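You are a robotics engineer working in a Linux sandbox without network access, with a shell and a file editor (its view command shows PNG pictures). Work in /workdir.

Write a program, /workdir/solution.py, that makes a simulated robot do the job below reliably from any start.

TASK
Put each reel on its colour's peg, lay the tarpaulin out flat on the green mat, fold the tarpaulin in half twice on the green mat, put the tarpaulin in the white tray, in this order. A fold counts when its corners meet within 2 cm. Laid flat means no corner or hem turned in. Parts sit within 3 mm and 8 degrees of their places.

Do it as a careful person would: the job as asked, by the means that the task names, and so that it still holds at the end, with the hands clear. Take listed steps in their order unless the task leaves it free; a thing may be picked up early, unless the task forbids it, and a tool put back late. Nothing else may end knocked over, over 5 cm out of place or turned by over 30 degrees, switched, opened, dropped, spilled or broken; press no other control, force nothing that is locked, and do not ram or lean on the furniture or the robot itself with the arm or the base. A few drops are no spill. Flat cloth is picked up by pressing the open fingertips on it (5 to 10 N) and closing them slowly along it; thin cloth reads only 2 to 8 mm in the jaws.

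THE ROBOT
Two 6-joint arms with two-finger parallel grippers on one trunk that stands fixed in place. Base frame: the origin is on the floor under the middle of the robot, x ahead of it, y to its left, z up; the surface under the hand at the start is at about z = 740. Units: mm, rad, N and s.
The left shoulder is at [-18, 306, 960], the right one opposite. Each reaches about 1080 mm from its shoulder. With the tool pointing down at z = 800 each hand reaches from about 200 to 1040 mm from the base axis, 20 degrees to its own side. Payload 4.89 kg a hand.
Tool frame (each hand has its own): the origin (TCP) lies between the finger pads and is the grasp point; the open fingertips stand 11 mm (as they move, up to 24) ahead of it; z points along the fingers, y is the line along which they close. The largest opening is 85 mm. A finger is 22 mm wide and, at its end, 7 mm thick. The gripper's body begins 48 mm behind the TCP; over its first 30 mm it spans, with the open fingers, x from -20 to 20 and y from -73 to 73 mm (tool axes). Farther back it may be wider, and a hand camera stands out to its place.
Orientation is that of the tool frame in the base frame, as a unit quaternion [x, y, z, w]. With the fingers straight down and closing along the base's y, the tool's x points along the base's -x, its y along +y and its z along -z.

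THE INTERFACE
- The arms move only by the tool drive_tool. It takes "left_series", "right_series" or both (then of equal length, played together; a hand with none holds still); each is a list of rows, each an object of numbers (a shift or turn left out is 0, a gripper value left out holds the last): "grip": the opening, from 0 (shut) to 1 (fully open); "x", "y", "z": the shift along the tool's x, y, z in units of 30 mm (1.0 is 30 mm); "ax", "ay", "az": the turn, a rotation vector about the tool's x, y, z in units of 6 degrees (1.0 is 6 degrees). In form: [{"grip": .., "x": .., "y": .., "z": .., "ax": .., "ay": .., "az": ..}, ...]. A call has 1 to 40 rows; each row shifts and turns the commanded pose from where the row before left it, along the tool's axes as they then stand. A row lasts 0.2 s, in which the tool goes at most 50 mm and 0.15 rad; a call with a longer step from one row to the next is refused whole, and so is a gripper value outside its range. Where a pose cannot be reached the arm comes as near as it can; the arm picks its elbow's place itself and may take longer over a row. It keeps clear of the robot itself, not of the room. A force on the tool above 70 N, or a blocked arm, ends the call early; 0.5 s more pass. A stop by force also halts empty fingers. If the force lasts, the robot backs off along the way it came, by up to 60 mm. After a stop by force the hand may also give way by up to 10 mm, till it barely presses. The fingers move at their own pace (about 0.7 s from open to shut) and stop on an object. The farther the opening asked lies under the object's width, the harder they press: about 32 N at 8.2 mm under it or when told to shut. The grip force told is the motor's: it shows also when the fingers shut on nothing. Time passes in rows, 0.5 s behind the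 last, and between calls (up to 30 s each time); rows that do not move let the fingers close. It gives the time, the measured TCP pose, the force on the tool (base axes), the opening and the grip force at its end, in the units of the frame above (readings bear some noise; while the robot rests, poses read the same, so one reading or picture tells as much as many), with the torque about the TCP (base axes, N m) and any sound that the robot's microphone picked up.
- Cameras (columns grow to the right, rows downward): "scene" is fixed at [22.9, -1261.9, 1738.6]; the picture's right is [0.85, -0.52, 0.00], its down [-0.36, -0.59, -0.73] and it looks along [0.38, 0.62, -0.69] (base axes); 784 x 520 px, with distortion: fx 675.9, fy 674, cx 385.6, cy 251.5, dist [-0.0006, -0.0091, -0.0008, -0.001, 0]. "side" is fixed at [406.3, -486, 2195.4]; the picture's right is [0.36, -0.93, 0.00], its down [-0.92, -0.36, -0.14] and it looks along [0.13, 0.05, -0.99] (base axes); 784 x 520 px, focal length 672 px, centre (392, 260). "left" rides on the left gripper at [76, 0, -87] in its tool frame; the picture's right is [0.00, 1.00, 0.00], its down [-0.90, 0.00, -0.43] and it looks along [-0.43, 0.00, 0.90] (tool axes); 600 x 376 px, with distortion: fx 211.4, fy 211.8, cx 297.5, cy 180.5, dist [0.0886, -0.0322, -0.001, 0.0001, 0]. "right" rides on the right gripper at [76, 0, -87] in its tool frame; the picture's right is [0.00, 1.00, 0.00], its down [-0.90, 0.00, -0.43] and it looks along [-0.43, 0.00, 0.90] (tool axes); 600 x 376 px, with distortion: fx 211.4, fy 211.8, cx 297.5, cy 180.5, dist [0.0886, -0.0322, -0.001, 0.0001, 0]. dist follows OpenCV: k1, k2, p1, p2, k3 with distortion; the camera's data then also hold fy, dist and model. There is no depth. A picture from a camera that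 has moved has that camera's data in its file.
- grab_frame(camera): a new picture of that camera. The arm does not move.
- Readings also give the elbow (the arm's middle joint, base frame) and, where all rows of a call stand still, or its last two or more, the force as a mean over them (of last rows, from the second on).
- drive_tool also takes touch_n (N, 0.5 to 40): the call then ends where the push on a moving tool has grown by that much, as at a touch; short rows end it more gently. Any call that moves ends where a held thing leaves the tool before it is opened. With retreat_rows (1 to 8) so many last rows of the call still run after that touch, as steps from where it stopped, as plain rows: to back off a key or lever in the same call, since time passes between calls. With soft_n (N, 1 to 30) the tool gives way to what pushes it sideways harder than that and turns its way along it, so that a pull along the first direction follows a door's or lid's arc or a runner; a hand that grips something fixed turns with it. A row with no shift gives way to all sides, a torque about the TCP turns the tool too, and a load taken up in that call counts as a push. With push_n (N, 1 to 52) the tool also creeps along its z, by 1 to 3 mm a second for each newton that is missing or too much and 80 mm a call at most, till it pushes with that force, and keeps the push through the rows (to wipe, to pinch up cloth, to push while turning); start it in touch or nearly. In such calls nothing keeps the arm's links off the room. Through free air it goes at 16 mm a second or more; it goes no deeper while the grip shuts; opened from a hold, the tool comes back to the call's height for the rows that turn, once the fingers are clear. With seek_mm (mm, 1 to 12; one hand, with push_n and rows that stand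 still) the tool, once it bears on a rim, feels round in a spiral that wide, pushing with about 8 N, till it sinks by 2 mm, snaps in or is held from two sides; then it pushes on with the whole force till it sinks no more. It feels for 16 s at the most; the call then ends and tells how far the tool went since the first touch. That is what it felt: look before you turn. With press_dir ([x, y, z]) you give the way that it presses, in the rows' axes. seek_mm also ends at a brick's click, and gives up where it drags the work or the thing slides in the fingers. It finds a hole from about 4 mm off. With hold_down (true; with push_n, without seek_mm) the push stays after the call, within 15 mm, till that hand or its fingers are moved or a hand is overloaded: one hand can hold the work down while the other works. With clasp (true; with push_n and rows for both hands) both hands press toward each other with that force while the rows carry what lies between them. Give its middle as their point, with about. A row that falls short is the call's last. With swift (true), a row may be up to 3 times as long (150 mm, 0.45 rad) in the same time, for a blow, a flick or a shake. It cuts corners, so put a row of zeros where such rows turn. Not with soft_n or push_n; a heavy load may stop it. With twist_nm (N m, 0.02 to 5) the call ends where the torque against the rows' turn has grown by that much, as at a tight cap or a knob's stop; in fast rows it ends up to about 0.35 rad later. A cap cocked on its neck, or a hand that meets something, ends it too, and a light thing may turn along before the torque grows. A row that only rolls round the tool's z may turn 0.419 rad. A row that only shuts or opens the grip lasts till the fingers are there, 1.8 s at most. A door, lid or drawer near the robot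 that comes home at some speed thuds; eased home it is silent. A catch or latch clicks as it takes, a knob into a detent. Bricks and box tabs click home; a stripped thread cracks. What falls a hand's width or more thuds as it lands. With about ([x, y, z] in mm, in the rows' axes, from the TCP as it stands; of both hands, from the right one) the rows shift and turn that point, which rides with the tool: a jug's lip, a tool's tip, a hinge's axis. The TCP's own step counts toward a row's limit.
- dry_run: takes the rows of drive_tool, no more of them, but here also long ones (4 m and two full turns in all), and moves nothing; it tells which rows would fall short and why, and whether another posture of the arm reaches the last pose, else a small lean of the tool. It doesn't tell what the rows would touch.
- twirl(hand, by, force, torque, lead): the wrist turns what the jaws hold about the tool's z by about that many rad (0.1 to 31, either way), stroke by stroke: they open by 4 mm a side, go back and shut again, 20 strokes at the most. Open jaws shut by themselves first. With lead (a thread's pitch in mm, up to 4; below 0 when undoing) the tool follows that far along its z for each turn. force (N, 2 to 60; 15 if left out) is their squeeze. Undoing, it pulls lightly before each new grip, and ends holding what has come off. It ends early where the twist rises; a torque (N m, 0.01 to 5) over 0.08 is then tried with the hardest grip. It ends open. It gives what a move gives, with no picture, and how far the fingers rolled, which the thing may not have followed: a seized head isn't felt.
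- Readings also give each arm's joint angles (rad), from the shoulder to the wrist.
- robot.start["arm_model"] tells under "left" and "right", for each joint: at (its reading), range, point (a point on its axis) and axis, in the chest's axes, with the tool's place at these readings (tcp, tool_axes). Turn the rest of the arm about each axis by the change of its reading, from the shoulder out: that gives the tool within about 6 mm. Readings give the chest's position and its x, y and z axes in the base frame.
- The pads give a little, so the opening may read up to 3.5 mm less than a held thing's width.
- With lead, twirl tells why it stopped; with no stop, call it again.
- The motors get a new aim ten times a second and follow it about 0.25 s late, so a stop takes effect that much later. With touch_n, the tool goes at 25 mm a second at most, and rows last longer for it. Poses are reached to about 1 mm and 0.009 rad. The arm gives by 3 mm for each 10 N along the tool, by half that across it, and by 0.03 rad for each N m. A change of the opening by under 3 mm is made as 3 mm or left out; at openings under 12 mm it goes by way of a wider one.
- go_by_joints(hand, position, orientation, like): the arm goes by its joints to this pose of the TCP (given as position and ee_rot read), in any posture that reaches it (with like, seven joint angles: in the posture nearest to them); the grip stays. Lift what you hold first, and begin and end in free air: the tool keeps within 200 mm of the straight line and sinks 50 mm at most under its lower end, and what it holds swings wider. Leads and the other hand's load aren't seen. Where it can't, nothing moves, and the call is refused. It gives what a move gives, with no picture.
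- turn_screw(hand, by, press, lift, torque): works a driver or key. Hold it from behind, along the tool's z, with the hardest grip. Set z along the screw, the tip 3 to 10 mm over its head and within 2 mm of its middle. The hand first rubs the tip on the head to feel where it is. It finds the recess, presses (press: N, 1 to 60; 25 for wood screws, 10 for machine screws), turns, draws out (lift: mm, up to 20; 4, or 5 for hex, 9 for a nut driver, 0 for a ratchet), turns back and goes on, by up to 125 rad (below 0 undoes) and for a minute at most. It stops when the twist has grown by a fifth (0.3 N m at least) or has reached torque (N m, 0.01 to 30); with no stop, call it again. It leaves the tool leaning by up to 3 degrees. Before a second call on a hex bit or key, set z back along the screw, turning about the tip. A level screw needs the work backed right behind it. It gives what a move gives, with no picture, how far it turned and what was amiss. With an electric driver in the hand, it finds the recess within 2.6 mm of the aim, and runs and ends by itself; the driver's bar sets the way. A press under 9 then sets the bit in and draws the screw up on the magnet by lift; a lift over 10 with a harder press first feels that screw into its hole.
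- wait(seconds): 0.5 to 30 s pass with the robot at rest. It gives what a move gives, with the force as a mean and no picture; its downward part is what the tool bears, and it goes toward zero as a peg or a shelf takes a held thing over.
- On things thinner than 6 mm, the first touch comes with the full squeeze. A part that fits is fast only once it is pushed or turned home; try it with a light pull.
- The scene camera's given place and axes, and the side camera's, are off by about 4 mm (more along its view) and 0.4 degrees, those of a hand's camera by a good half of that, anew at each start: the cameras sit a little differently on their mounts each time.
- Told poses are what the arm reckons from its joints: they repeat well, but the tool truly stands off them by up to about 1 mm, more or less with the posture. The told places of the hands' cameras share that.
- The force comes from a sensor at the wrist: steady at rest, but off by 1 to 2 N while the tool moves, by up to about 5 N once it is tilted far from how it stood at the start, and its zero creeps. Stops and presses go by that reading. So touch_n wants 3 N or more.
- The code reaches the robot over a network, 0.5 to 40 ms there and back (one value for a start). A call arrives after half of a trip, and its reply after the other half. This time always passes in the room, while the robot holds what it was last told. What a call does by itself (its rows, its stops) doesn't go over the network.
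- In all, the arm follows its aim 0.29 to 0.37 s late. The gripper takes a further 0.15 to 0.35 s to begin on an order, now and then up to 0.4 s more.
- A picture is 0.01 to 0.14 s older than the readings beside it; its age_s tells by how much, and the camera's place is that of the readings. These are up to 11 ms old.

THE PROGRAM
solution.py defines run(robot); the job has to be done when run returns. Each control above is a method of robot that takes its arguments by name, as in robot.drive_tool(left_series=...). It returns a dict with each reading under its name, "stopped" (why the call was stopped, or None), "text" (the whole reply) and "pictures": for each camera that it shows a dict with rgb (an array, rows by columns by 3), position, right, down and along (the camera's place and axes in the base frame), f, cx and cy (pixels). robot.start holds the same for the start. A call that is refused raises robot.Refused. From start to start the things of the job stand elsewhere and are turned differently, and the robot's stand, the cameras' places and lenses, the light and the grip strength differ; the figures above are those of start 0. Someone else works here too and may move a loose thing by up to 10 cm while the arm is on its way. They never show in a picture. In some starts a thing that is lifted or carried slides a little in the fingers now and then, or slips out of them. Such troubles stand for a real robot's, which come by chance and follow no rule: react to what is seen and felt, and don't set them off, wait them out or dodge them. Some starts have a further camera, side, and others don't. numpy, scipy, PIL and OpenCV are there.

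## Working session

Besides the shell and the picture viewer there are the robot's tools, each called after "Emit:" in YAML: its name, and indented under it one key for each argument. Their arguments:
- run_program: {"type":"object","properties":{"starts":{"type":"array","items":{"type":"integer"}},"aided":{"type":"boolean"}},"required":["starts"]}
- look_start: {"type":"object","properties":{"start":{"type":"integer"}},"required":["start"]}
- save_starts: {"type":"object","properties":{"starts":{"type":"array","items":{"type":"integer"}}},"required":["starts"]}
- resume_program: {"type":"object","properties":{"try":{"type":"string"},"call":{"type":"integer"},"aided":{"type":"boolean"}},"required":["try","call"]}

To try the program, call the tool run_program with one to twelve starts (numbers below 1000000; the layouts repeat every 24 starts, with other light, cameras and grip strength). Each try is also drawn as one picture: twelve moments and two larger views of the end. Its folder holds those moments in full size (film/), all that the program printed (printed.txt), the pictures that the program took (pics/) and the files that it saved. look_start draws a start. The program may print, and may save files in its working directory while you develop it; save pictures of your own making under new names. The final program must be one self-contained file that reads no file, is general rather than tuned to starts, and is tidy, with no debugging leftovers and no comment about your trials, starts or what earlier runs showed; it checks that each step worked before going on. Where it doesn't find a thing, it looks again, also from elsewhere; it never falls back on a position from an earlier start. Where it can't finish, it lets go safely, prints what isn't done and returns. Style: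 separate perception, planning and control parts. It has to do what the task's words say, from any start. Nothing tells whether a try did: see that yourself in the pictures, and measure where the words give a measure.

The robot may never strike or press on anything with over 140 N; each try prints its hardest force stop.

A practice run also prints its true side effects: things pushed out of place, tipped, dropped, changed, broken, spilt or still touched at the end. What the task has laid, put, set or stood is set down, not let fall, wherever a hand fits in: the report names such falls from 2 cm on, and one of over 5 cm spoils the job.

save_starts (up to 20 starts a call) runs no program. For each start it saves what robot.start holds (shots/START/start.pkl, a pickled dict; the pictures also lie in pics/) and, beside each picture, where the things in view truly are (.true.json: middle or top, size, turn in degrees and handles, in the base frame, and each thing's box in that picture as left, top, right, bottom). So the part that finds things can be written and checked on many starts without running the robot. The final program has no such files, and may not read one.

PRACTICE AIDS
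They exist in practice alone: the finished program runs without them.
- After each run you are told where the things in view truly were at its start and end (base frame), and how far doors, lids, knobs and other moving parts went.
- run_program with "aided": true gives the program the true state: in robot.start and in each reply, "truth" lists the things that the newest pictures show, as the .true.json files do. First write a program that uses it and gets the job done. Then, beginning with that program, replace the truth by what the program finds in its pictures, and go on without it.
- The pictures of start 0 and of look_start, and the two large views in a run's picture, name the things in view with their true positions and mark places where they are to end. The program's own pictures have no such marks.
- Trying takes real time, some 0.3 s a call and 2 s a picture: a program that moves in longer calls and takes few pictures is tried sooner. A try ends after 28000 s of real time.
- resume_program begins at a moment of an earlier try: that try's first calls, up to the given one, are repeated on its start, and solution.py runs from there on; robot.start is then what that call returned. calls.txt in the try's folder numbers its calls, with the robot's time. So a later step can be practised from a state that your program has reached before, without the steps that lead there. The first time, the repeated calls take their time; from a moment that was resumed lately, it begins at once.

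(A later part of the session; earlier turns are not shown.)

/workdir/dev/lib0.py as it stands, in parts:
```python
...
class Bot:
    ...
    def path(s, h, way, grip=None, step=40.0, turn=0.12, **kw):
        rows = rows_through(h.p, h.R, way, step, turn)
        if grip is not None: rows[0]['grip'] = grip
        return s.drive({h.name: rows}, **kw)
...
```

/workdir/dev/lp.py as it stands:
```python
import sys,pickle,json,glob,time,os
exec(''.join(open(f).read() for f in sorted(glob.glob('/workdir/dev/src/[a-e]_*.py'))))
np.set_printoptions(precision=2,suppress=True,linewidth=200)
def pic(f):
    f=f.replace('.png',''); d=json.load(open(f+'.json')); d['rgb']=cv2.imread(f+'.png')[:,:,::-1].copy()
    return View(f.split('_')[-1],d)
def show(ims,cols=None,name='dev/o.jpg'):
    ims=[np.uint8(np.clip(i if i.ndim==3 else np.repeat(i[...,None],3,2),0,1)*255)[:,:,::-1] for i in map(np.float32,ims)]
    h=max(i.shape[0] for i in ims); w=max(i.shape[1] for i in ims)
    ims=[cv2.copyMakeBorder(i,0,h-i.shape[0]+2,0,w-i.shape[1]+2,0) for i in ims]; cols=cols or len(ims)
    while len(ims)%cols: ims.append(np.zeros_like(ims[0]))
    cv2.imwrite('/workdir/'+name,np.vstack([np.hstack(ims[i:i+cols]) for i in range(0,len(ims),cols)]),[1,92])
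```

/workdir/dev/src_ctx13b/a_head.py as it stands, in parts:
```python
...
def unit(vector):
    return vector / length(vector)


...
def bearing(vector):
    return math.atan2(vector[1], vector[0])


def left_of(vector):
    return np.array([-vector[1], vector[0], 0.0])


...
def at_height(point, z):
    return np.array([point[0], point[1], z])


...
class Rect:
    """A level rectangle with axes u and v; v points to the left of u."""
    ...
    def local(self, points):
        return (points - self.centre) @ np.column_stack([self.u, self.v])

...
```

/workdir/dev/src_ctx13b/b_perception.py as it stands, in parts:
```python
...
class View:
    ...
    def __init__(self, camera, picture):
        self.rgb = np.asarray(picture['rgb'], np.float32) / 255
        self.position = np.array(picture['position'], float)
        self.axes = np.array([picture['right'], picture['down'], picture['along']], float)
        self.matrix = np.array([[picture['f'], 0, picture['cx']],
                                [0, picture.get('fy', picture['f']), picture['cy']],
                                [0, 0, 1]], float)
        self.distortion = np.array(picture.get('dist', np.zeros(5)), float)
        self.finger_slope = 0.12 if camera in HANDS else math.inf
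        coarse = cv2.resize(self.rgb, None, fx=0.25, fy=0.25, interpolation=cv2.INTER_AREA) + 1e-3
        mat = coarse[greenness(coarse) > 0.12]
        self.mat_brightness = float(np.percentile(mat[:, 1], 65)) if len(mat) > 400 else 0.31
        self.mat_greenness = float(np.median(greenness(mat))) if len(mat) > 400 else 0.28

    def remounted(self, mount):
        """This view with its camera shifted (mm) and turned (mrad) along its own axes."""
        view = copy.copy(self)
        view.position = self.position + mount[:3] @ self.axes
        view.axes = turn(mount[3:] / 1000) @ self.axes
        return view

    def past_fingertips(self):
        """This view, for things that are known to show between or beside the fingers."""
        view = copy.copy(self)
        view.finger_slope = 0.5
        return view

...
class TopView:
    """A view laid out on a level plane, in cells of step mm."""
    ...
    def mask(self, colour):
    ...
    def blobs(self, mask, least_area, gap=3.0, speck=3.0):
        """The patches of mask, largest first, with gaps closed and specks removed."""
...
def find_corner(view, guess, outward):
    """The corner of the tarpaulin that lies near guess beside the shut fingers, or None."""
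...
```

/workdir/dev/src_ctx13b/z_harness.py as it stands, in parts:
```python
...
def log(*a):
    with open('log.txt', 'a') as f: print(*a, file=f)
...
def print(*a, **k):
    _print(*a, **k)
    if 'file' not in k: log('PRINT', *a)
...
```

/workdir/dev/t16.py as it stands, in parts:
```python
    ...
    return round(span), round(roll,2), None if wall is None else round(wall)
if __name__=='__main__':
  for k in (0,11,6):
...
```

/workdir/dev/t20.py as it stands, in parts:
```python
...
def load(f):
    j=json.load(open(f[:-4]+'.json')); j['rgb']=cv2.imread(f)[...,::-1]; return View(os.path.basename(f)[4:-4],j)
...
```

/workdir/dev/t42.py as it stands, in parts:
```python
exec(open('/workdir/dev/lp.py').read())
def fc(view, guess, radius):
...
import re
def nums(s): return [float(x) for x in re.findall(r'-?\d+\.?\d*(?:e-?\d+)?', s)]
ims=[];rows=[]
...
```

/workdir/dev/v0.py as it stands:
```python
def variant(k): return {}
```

View /workdir/dev/o.jpg

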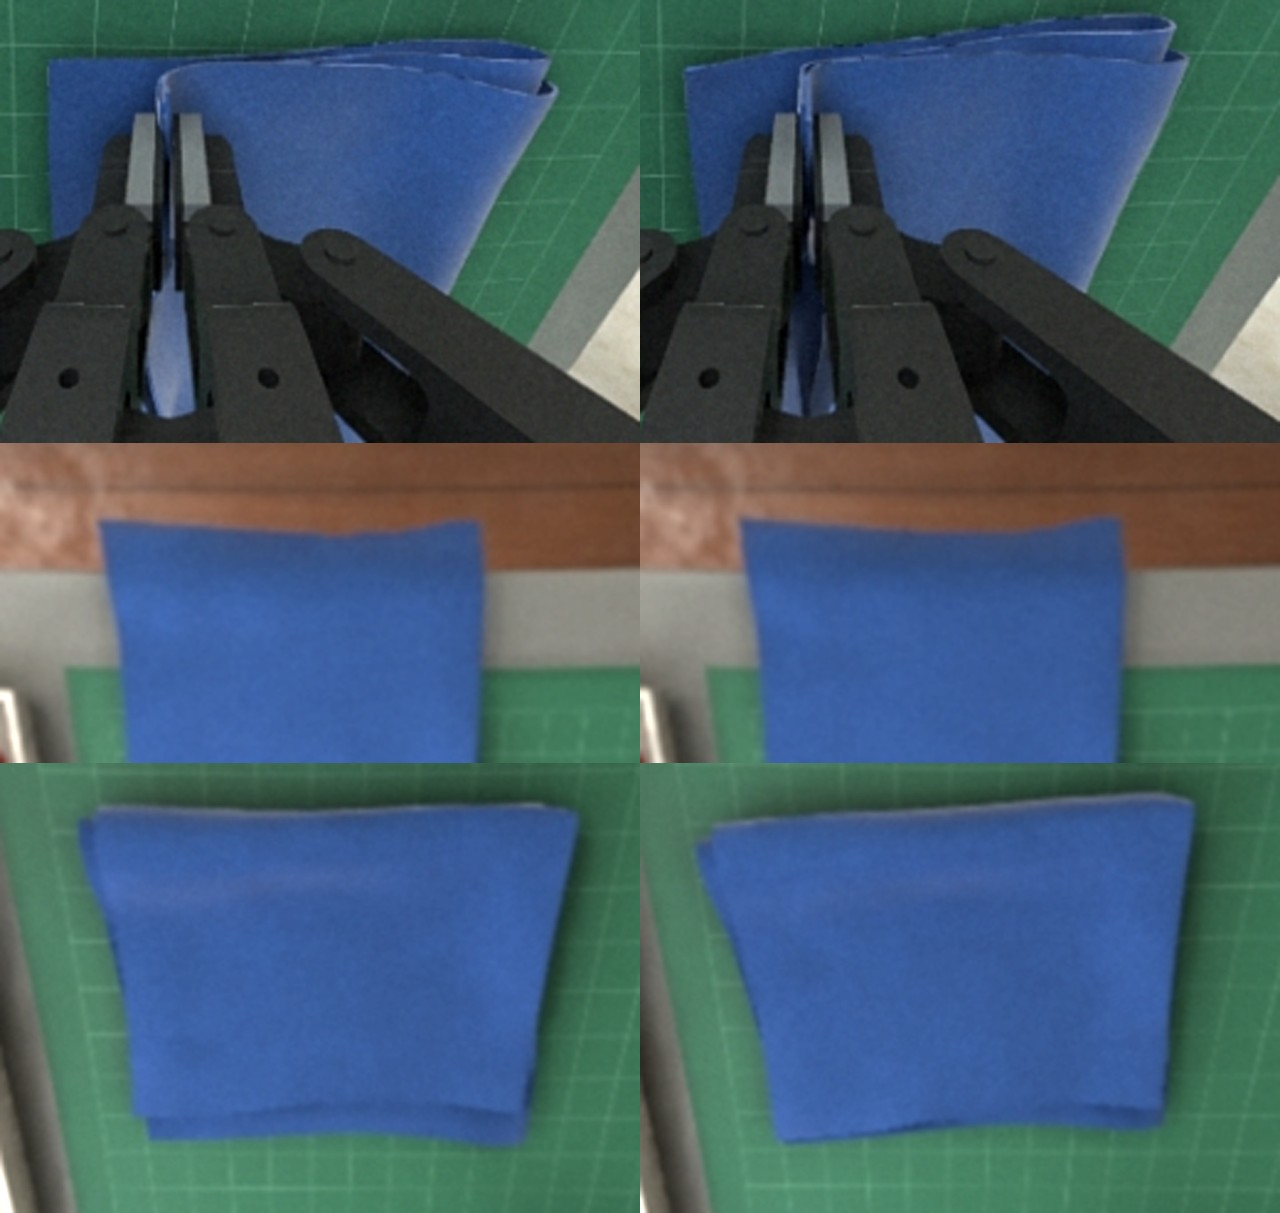

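```bash
cd /workdir; cat > dev/crease.py <<'EOF'
exec(open('dev/lp.py').read())
import ast
def tool(f):
    d=json.load(open(f.replace('.png','.json'))); r,dn,al=(np.array(d[k]) for k in ('right','down','along'))
    x=unit(-0.9*dn-0.43*al); z=unit(-0.43*dn+0.9*al)
    return np.array(d['position'])-76*x+87*z+24.2*z, np.column_stack([x,r,z])
def nums(s): return [float(x) for x in re.findall(r'-?\d+\.?\d*(?:e-?\d+)?',s)]
def cases():
    for lf in sorted(glob.glob('runs/0[4-6]*_start*/log.txt')):
        L=open(lf).read().split('\n'); d=os.path.dirname(lf)
        idx=[i for i,l in enumerate(L) if l.startswith('OFFS') and 'None other' not in l]
        f2=[l for l in L if l.startswith('TARP f2')]
        if not idx or not f2: continue
        i=idx[-1]; side=int(L[i].split()[1]); hand='left' if side>0 else 'right'
        # skip runs in which another correction followed the last look
        nxt=[l for l in L[i+1:i+3] if l.startswith('  #')]
        if nxt and ' 1 rows' not in nxt[0]: continue
        off=nums(L[i].split('[')[1].split(']')[0]); fl=float(L[i].split('flap ')[1].split()[0])
        M=[l for l in L if l.startswith('CALIB '+hand) and 'None' not in l.split('{')[0]]
        if not M: continue
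        M=np.array(nums(M[-1].split('[')[1].split(']')[0]))
        k=sum(1 for l in L[:i] if l.endswith('grab '+hand))
        fs=[f for f in sorted(glob.glob(d+f'/pics/*_{hand}.png')) if '/000_' not in f]
        if len(fs)<k: continue
        c=np.array(ast.literal_eval(f2[0].split(' ',2)[2].split(' top')[0]),float)
        sh=[l for l in L[:i] if l.startswith('SHEET 1')][-1]
        yield dict(d=d,f=fs[k-1],M=M,side=side,off=off,flap=fl,c=c,lean=float(L[i].split('lean ')[1]),sheet=sh,f2=[l for l in L if l.startswith('SHEET 2')][0])
def bulge(v,t,u,side,z=750,show_=None):
    top=TopView(v.past_fingertips(),Rect(t-70*u,bearing(u),(220,140)),z,0.7)
    p=top.blobs(top.mask('blue'),500,gap=3,speck=0)
    a,b=Rect(t,bearing(u),(0,0)).local(p[0].outline).T
    return top,a,b*side
if __name__=='__main__':
    R=[];ims=[]
    for k in cases():
        v=pic(k['f']).remounted(k['M']); t,A=tool(k['f']); side=k['side']
        u=unit(at_height(A[:,1],0)); u*=np.sign(u@np.array([1,-.3,0]))
        corner=find_corner(v,at_height(t+u*(k['flap']+4)+side*22*left_of(u),744),unit(u+side*left_of(u)))
        if corner is None: continue
        top,a,b=bulge(v,t,u,side)
        sel=(b>0)&(b<15); bu=a[sel].min() if sel.any() else np.nan
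        c=k['c']; e=(c[:2]-c[2])@u; D=(corner-t)@u-bu
        print(k['d'][5:],k['f'][-13:-4],'lean %.1f slant %.2f'%(k['lean'],A[2,0]),'off',k['off'][0],'flap',k['flap'],'D %.1f'%D,'e0,e1,e3',e.round(),((c[3]-c[2])@u).round(),'L',k['sheet'].split('[')[3].split(']')[0])
        R.append((k['off'][0],D,*e,A[2,0],k['flap'])); ims.append(top.rgb*0.35)
    pickle.dump(R,open('/tmp/R.pk','wb')); show([cv2.resize(i,None,fx=.7,fy=.7) for i in ims[-24:]],8)
EOF
python3 dev/crease.py
```

```text
046_start254 162_right lean -0.2 slant -0.05 off 4.0 flap 23.4 D 140.8 e0,e1,e3 [-5. -5.] -8.0 L 268.6 177. 
046_start964 164_right lean -0.2 slant -0.10 off 3.2 flap 21.6 D 139.5 e0,e1,e3 [-2. -2.] -6.0 L 272.3 178.8
046_start970 158_right lean -0.2 slant -0.05 off -1.2 flap 25.0 D 137.7 e0,e1,e3 [-0.  1.] -8.0 L 269.6 176.3
046_start972 164_right lean -0.2 slant -0.05 off -1.8 flap 26.7 D 136.1 e0,e1,e3 [-2. -9.] -2.0 L 267.3 176.2
046_start975 160_right lean -0.2 slant -0.04 off 2.3 flap 22.3 D 139.4 e0,e1,e3 [-2. -1.] -6.0 L 270.2 175.7
046_start977 236_right lean -0.2 slant -0.14 off 1.8 flap 22.5 D 140.2 e0,e1,e3 [-0. -3.] -9.0 L 274.  178.2
046_start978 164_right lean -0.2 slant -0.05 off 0.5 flap 24.1 D 139.2 e0,e1,e3 [-1. -1.] -6.0 L 268.3 177.7
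046_start979 212_right lean -0.2 slant 0.00 off 1.7 flap 22.3 D 138.2 e0,e1,e3 [-1. -0.] -6.0 L 272.1 178.9
053_start254 179_right lean -0.2 slant -0.05 off -0.3 flap 22.6 D 138.3 e0,e1,e3 [-0.  1.] -9.0 L 270.2 176.8
053_start961 162_right lean -0.2 slant -0.05 off -2.5 flap 23.9 D 137.6 e0,e1,e3 [3. 2.] -7.0 L 268.2 176. 
053_start964 173_right lean -0.2 slant -0.10 off 0.5 flap 22.5 D 138.7 e0,e1,e3 [-1. -2.] -8.0 L 270.2 177.7
053_start966 176_right lean -0.2 slant -0.19 off -0.0 flap 22.1 D 136.2 e0,e1,e3 [2. 1.] -7.0 L 270.4 176.7
053_start967 183_right lean -0.2 slant -0.05 off 3.1 flap 25.0 D 138.9 e0,e1,e3 [-5. -4.] -6.0 L 268.2 174.5
053_start970 157_right lean -0.2 slant -0.05 off -0.8 flap 23.7 D 139.0 e0,e1,e3 [2. 3.] -6.0 L 271.8 177.4
053_start972 164_right lean -0.2 slant -0.01 off 1.0 flap 23.8 D 136.0 e0,e1,e3 [ -2. -11.] -4.0 L 274.2 175.9
053_start973 161_right lean -0.2 slant -0.05 off 1.2 flap 25.5 D 139.1 e0,e1,e3 [-2. -3.] -9.0 L 269.1 176.7
053_start975 158_right lean -0.2 slant -0.04 off -0.4 flap 22.1 D 138.0 e0,e1,e3 [-1.  0.] -7.0 L 270.3 176.8
053_start976 159_right lean -0.2 slant -0.05 off -3.7 flap 22.9 D 137.8 e0,e1,e3 [4. 3.] -8.0 L 269.4 173.9
053_start978 212_right lean -0.2 slant 0.00 off 0.3 flap 23.5 D 139.0 e0,e1,e3 [-0. -2.] -7.0 L 269.8 177.7
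053_start979 158_right lean -0.2 slant -0.00 off -1.8 flap 22.8 D 136.8 e0,e1,e3 [2. 2.] -6.0 L 269.9 178.5
054_start254 223_right lean -0.2 slant -0.04 off -3.0 flap 25.0 D 137.3 e0,e1,e3 [-3. -4.] -8.0 L 267.6 176.5
054_start961 165_right lean -0.2 slant -0.05 off -1.7 flap 24.8 D 139.6 e0,e1,e3 [-3. -3.] -7.0 L 266.4 176.8
054_start964 162_right lean -0.2 slant -0.10 off -0.2 flap 22.8 D 139.1 e0,e1,e3 [-3. -4.] -8.0 L 271.2 177.9
054_start970 169_right lean -0.2 slant -0.05 off -3.7 flap 24.0 D 138.5 e0,e1,e3 [-1. -1.] -7.0 L 271.2 176.7
054_start972 160_right lean -0.2 slant -0.05 off -2.1 flap 24.2 D 136.8 e0,e1,e3 [ 2. -4.] 0.0 L 269.9 176.3
054_start975 165_right lean -0.2 slant -0.04 off 0.5 flap 22.4 D 140.3 e0,e1,e3 [-6. -5.] -6.0 L 271.6 176.7
054_start976 164_right lean -0.2 slant -0.05 off -0.7 flap 22.4 D 138.8 e0,e1,e3 [-3. -3.] -6.0 L 270.5 175.4
054_start977 158_right lean -0.2 slant -0.19 off -2.4 flap 23.3 D 141.2 e0,e1,e3 [ 0. -1.] -9.0 L 272.6 177. 
054_start979 198_right lean -0.2 slant -0.04 off -1.8 flap 24.0 D 138.3 e0,e1,e3 [-2. -2.] -7.0 L 269.2 177.4
055_start1008 168_right lean 0.3 slant -0.01 off 1.6 flap 23.8 D 135.5 e0,e1,e3 [6. 1.] 3.0 L 271.  179.2
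055_start1010 174_right lean -0.2 slant 0.00 off 1.3 flap 23.2 D 140.9 e0,e1,e3 [-6. -6.] -6.0 L 272.2 177.9
055_start1013 197_right lean -0.2 slant -0.20 off -1.4 flap 23.2 D 139.7 e0,e1,e3 [-2. -3.] -7.0 L 271.  176.9
055_start1022 164_right lean -0.2 slant -0.05 off 0.2 flap 22.5 D 141.8 e0,e1,e3 [-11.  -8.] -6.0 L 270.3 177.1
055_start1032 206_right lean 0.3 slant -0.00 off -1.4 flap 23.5 D 136.7 e0,e1,e3 [ -3. -12.] -0.0 L 275.3 180.6
055_start960 153_right lean 0.3 slant -0.00 off -2.2 flap 24.2 D 135.6 e0,e1,e3 [ -4. -16.] -2.0 L 276.  180.8
055_start972 166_right lean -0.2 slant -0.05 off -0.4 flap 25.6 D 138.9 e0,e1,e3 [ 4. -4.] -1.0 L 269.2 175.6
055_start978 175_right lean -0.2 slant -0.00 off -2.1 flap 21.4 D 137.6 e0,e1,e3 [ 0. -1.] -6.0 L 270.5 178.4
055_start984 176_right lean 0.3 slant -0.00 off 1.4 flap 23.7 D 135.5 e0,e1,e3 [ 1. -7.] 0.0 L 273.4 179.7
055_start996 171_right lean -0.2 slant -0.05 off -2.2 flap 25.5 D 138.2 e0,e1,e3 [-1. -7.] -3.0 L 267.3 175.5
060_start2403 168_right lean -0.2 slant -0.05 off 0.8 flap 23.8 D 140.3 e0,e1,e3 [-3. -6.] -10.0 L 269.4 175. 
```

```bash
cd /workdir; cat > /tmp/t3.py <<'EOF'
exec(open('dev/crease.py').read().split("if __name__")[0])
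R=np.array(pickle.load(open('/tmp/R.pk','rb')))
e=R[:,2]; m=abs(R[:,2]-R[:,3])<4
for name,X in (('off',R[:,[0]]),('D',R[:,[1]]),('both',R[:,:2])):
    X=np.column_stack([X,np.ones(len(X))])[m]; w=np.linalg.lstsq(X,R[m,2:4].mean(1),rcond=None)[0]; print(name,w,np.std(X@w-R[m,2:4].mean(1)),np.std(R[m,2:4].mean(1)))
M=np.array([0.1,2.84,-2.75,0.28,-0.02,1.07]); ims=[]
for f in sorted(glob.glob('runs/059_start24*/pics/*_right.png')):
    if int(os.path.basename(f)[:3])<150: continue
    v=pic(f); t,A=tool(f)
    if t[2]>760: continue
    v=v.remounted(M); u=unit(at_height(A[:,1],0)); u*=np.sign(u@np.array([1,-.3,0]))
    if abs(u[0])<0.6: continue
    corner=find_corner(v,at_height(t+u*27-22*left_of(u),744),unit(u-left_of(u)))
    if corner is None: continue
    top,a,b=bulge(v,t,u,-1); sel=(b>0)&(b<15)
    print(f[9:],round((corner-t)@u,1),round((corner-t)@u-a[sel].min(),1))
EOF
python3 /tmp/t3.py
```

```text
off [-0.62 -1.92] 2.4683834569171172 2.7489694488155414
D [ -1.53 210.94] 1.9393943546576036 2.7489694488155414
both [ -0.24  -1.38 189.39] 1.894359933974045 2.7489694488155414
start2400/pics/158_right.png 26.1 137.5
start2401/pics/158_right.png 27.4 143.0
start2402/pics/160_right.png 20.5 141.7
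start2402/pics/163_right.png 24.2 143.3
start2403/pics/161_right.png 24.3 144.8
start2403/pics/164_right.png 27.2 145.6
start2404/pics/186_right.png 23.9 138.8
start2404/pics/189_right.png 33.1 145.2
start2405/pics/155_right.png 19.0 140.9
start2405/pics/159_right.png 28.7 146.4
start2406/pics/157_right.png 26.5 142.8
start2406/pics/161_right.png 31.1 144.6
start2407/pics/188_right.png 23.9 141.6
start2408/pics/158_right.png 26.3 148.2
start2409/pics/181_right.png 24.0 138.9
start2409/pics/184_right.png 27.5 143.8
start2410/pics/159_right.png 19.1 136.1
start2410/pics/163_right.png 25.1 137.9
```

```bash
cd /workdir; cat > /tmp/t4.py <<'EOF'
import glob,ast,numpy as np,re
np.set_printoptions(precision=0,suppress=True,linewidth=200)
for lf in sorted(glob.glob('runs/05[345]_start*/log.txt'))+['runs/060_start2403/log.txt']:
    L=open(lf).read().split('\n'); f2=[l for l in L if l.startswith('TARP f2')]
    if len(f2)<4 or 'PRINT Done.' not in L: continue
    C=[np.array(ast.literal_eval(l.split(' ',2)[2].split(' top')[0]),float) for l in f2]
    bay=[l for l in L if l.startswith('SURVEY')][0].split('bay [[')[1].split(']')[0].split(); bx,by=map(float,bay)
    a,b=C[-2],C[-1]; h=[l for l in L if l.startswith('HOLD')][-1]
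    print(lf[5:-8].ljust(14),int(lf.split('start')[1].split('/')[0])%24,'before',(a[:,0]-a[2,0]),'after',b[:,0]-bx,'y',b[:,1]-by,'z',b[:,2]-745,re.findall(r'top (\d+)',f2[-1]),h.split('open')[1],re.findall(r'array\(\[[^,]*,([^,]*),',h),f2[-1].split('MAX')[1])
EOF
python3 /tmp/t4.py
```

```text
053_start254   14 before [ 2.  1.  0. 15.] after [-55. -58. -61. -45.] y [89. 81. 78. 83.] z [5. 5. 3. 1.] ['766']  [4.1, 6.1] [' -0. ', '   0. ']  16.9
053_start966   6 before [ -7. -10.   0.   4.] after [-62. -63. -66. -53.] y [84. 72. 71. 72.] z [13. 14.  8.  1.] ['772']  [3.9, 4.7] [' -0. ', '   0. ']  19.2
053_start970   10 before [-33. -23.   0.  64.] after [-67. -65. -40.   6.] y [ 86.  80.  69. -32.] z [17. 10.  1.  1.] ['775']  [4.3, 9.7] [' -0. ', '   0. ']  35.7
053_start973   13 before [-4. -1.  0. 92.] after [-51. -49. -47.  43.] y [ 90.  83.  86. -37.] z [4. 3. 2. 1.] ['765']  [3.6, 5.3] [' -0.', '   0.']  7.3
053_start976   16 before [-15. -14.   0.  -1.] after [-56. -55. -48.  30.] y [ 92.  82.  72. -27.] z [15. 13.  1.  1.] ['771']  [4.1, 5.5] [' -0.', '   0.']  25.7
054_start254   14 before [ 3.  4.  0. 10.] after [-53. -53. -55. -40.] y [86. 83. 86. 84.] z [4. 3. 1. 1.] ['766']  [4.8, 4.1] [' -0. ', '   0. ']  15.1
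054_start961   1 before [3. 3. 0. 8.] after [-51. -53. -56. -44.] y [92. 84. 89. 89.] z [4. 5. 2. 1.] ['766']  [4.3, 4.1] [' -0. ', '  -0. ']  12.0
054_start964   4 before [ 3.  4.  0. 10.] after [-55. -56. -60. -47.] y [88. 80. 85. 82.] z [3. 3. 1. 1.] ['769']  [4.3, 4.1] [' -0. ', '  -0. ']  13.3
054_start970   10 before [1. 1. 0. 9.] after [-55. -58. -59. -52.] y [94. 87. 96. 92.] z [6. 5. 4. 1.] ['776']  [4.3, 4.0] [' -0. ', '  -0. ']  9.1
054_start975   15 before [4. 5. 0. 8.] after [-56. -56. -60. -52.] y [92. 85. 91. 89.] z [6. 7. 3. 2.] ['768']  [4.8, 4.0] [' -0. ', '  -0. ']  8.3
054_start976   16 before [3. 2. 0. 7.] after [-54. -58. -58. -46.] y [94. 85. 89. 84.] z [4. 3. 2. 1.] ['769']  [4.4, 4.1] [' -0. ', '  -0. ']  13.2
054_start977   17 before [-1.  1.  0.  9.] after [-49. -51. -51. -46.] y [95. 87. 93. 88.] z [3. 3. 1. 1.] ['769']  [4.8, 4.3] [' -0.2', '   0.1']  8.2
054_start979   19 before [2. 2. 0. 9.] after [-55. -56. -58. -53.] y [87. 78. 84. 78.] z [22. 21. 20. 17.] ['769']  [4.8, 4.5] [' -0. ', '  -0. ']  10.5
054_start984   0 before [31. 38.  0. 45.] after [113. 104. -73. 103.] y [-68. -58. -23. -53.] z [ 1.  3.  1. 15.] ['776']  [85.3, 4.4] ['  -0.']  22.8
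055_start1010  2 before [5. 5. 0. 8.] after [-55. -57. -63. -52.] y [90. 82. 88. 83.] z [3. 4. 1. 1.] ['774']  [4.7, 4.3] [' -0.', '   0.']  12.1
055_start1013  5 before [1. 2. 0. 8.] after [-65. -65. -66. -51.] y [85. 79. 82. 78.] z [4. 3. 1. 1.] ['766']  [4.7, 4.3] [' -0.2', '   0.1']  15.9
055_start1019  11 before [-1.  1.  0. 10.] after [-60. -59. -59. -45.] y [85. 78. 89. 86.] z [3. 3. 1. 1.] ['766']  [4.4, 3.6] [' -0. ', '  -0. ']  16.2
055_start1022  14 before [11.  9.  0.  9.] after [-53. -55. -64. -49.] y [82. 76. 78. 78.] z [6. 8. 1. 1.] ['772']  [4.3, 4.9] [' -0. ', '   0. ']  15.0
055_start972   12 before [-1.  7.  0.  3.] after [-61. -49. -56. -54.] y [92. 86. 83. 85.] z [1. 1. 7. 4.] ['763']  [5.3, 4.8] [' -0.', '   0.']  13.4
055_start978   18 before [1. 2. 0. 8.] after [-66. -66. -67. -59.] y [92. 83. 92. 87.] z [6. 4. 3. 1.] ['765']  [4.4, 4.4] [' -0. ', '  -0. ']  9.9
055_start996   12 before [2. 9. 0. 4.] after [-67. -54. -67. -65.] y [79. 74. 72. 75.] z [1. 1. 5. 3.] ['765']  [5.5, 4.3] [' -0. ', '   0. ']  13.9
060_start2403  3 before [ 2.  5.  0. 10.] after [-58. -55. -60. -69.] y [88. 82. 83. 78.] z [6. 4. 3. 1.] ['770']  [4.4, 3.9] [' -0. ', '  -0. ']  15.7
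```

```bash
cd /workdir; ls; ls dev | head -80; wc -l dev/src/*; cat dev/build.sh; cat dev/crease.py
```

```text
dev
pics
runs
shots
solution.py
start0
_x.py
build.sh
callno.py
cam0.py
crease.py
crop.py
dr.sh
dry_rows.pkl
e1.py
e10.py
e2.py
e3.py
e4.py
e5.py
e6.py
e7.py
e8.py
e9.py
ed.py
final_059.py
gaps.py
last.sh
lay.py
lg.sh
lib0.py
lp.py
m2.sh
m_scene0.jpg
m_scene1.jpg
m_side0.jpg
m_side1.jpg
mo.py
mont.py
o.jpg
o2.jpg
sheets.py
show.sh
skew.py
sm.py
src
src_bak1
src_ctx10a
src_ctx11a
src_ctx12a
src_ctx13a
src_ctx13b
src_ctx5
src_ctx6
src_ctx7
src_ctx9a
summ.py
t1.py
t10.py
t11.py
t12.py
t13.py
t14.py
t15.py
t16.py
t17.py
t18.py
t19.py
t2.py
t20.py
t21.py
t22.py
t23.py
t24.py
t25.py
t26.py
t27.py
t28.py
t29.py
t3.py
t30.py
t31.py
t32.py
t4.py
t40.py
t41.py
   161 dev/src/a_head.py
   385 dev/src/b_perception.py
   614 dev/src/c_planning.py
   318 dev/src/d_control.py
   462 dev/src/e_job.py
    93 dev/src/z_harness.py
  2033 total
#!/bin/bash
# build.sh [variant file] : dev build ; build.sh final : clean build
cd /workdir
if [ "$1" = final ]; then cat dev/src/[a-e]_*.py > solution.py; else cat dev/src/[a-e]_*.py dev/src/z_harness.py ${1:-dev/v0.py} > solution.py; fi
python3 -c "import ast;ast.parse(open('/workdir/solution.py').read())" && wc -l solution.py; date
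exec(open('dev/lp.py').read())
import ast
def tool(f):
    d=json.load(open(f.replace('.png','.json'))); r,dn,al=(np.array(d[k]) for k in ('right','down','along'))
    x=unit(-0.9*dn-0.43*al); z=unit(-0.43*dn+0.9*al)
    return np.array(d['position'])-76*x+87*z+24.2*z, np.column_stack([x,r,z])
def nums(s): return [float(x) for x in re.findall(r'-?\d+\.?\d*(?:e-?\d+)?',s)]
def cases():
    for lf in sorted(glob.glob('runs/0[4-6]*_start*/log.txt')):
        L=open(lf).read().split('\n'); d=os.path.dirname(lf)
        idx=[i for i,l in enumerate(L) if l.startswith('OFFS') and 'None other' not in l]
        f2=[l for l in L if l.startswith('TARP f2')]
        if not idx or not f2: continue
        i=idx[-1]; side=int(L[i].split()[1]); hand='left' if side>0 else 'right'
        # skip runs in which another correction followed the last look
        nxt=[l for l in L[i+1:i+3] if l.startswith('  #')]
        if nxt and ' 1 rows' not in nxt[0]: continue
        off=nums(L[i].split('[')[1].split(']')[0]); fl=float(L[i].split('flap ')[1].split()[0])
        M=[l for l in L if l.startswith('CALIB '+hand) and 'None' not in l.split('{')[0]]
        if not M: continue
        M=np.array(nums(M[-1].split('[')[1].split(']')[0]))
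        k=sum(1 for l in L[:i] if l.endswith('grab '+hand))
        fs=[f for f in sorted(glob.glob(d+f'/pics/*_{hand}.png')) if '/000_' not in f]
        if len(fs)<k: continue
        c=np.array(ast.literal_eval(f2[0].split(' ',2)[2].split(' top')[0]),float)
        sh=[l for l in L[:i] if l.startswith('SHEET 1')][-1]
        yield dict(d=d,f=fs[k-1],M=M,side=side,off=off,flap=fl,c=c,lean=float(L[i].split('lean ')[1]),sheet=sh,f2=[l for l in L if l.startswith('SHEET 2')][0])
def bulge(v,t,u,side,z=750,show_=None):
    top=TopView(v.past_fingertips(),Rect(t-70*u,bearing(u),(220,140)),z,0.7)
    p=top.blobs(top.mask('blue'),500,gap=3,speck=0)
    a,b=Rect(t,bearing(u),(0,0)).local(p[0].outline).T
    return top,a,b*side
if __name__=='__main__':
    R=[];ims=[]
    for k in cases():
        v=pic(k['f']).remounted(k['M']); t,A=tool(k['f']); side=k['side']
        u=unit(at_height(A[:,1],0)); u*=np.sign(u@np.array([1,-.3,0]))
        corner=find_corner(v,at_height(t+u*(k['flap']+4)+side*22*left_of(u),744),unit(u+side*left_of(u)))
        if corner is None: continue
        top,a,b=bulge(v,t,u,side)
        sel=(b>0)&(b<15); bu=a[sel].min() if sel.any() else np.nan
        c=k['c']; e=(c[:2]-c[2])@u; D=(corner-t)@u-bu
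        print(k['d'][5:],k['f'][-13:-4],'lean %.1f slant %.2f'%(k['lean'],A[2,0]),'off',k['off'][0],'flap',k['flap'],'D %.1f'%D,'e0,e1,e3',e.round(),((c[3]-c[2])@u).round(),'L',k['sheet'].split('[')[3].split(']')[0])
        R.append((k['off'][0],D,*e,A[2,0],k['flap'])); ims.append(top.rgb*0.35)
    pickle.dump(R,open('/tmp/R.pk','wb')); show([cv2.resize(i,None,fx=.7,fy=.7) for i in ims[-24:]],8)
```

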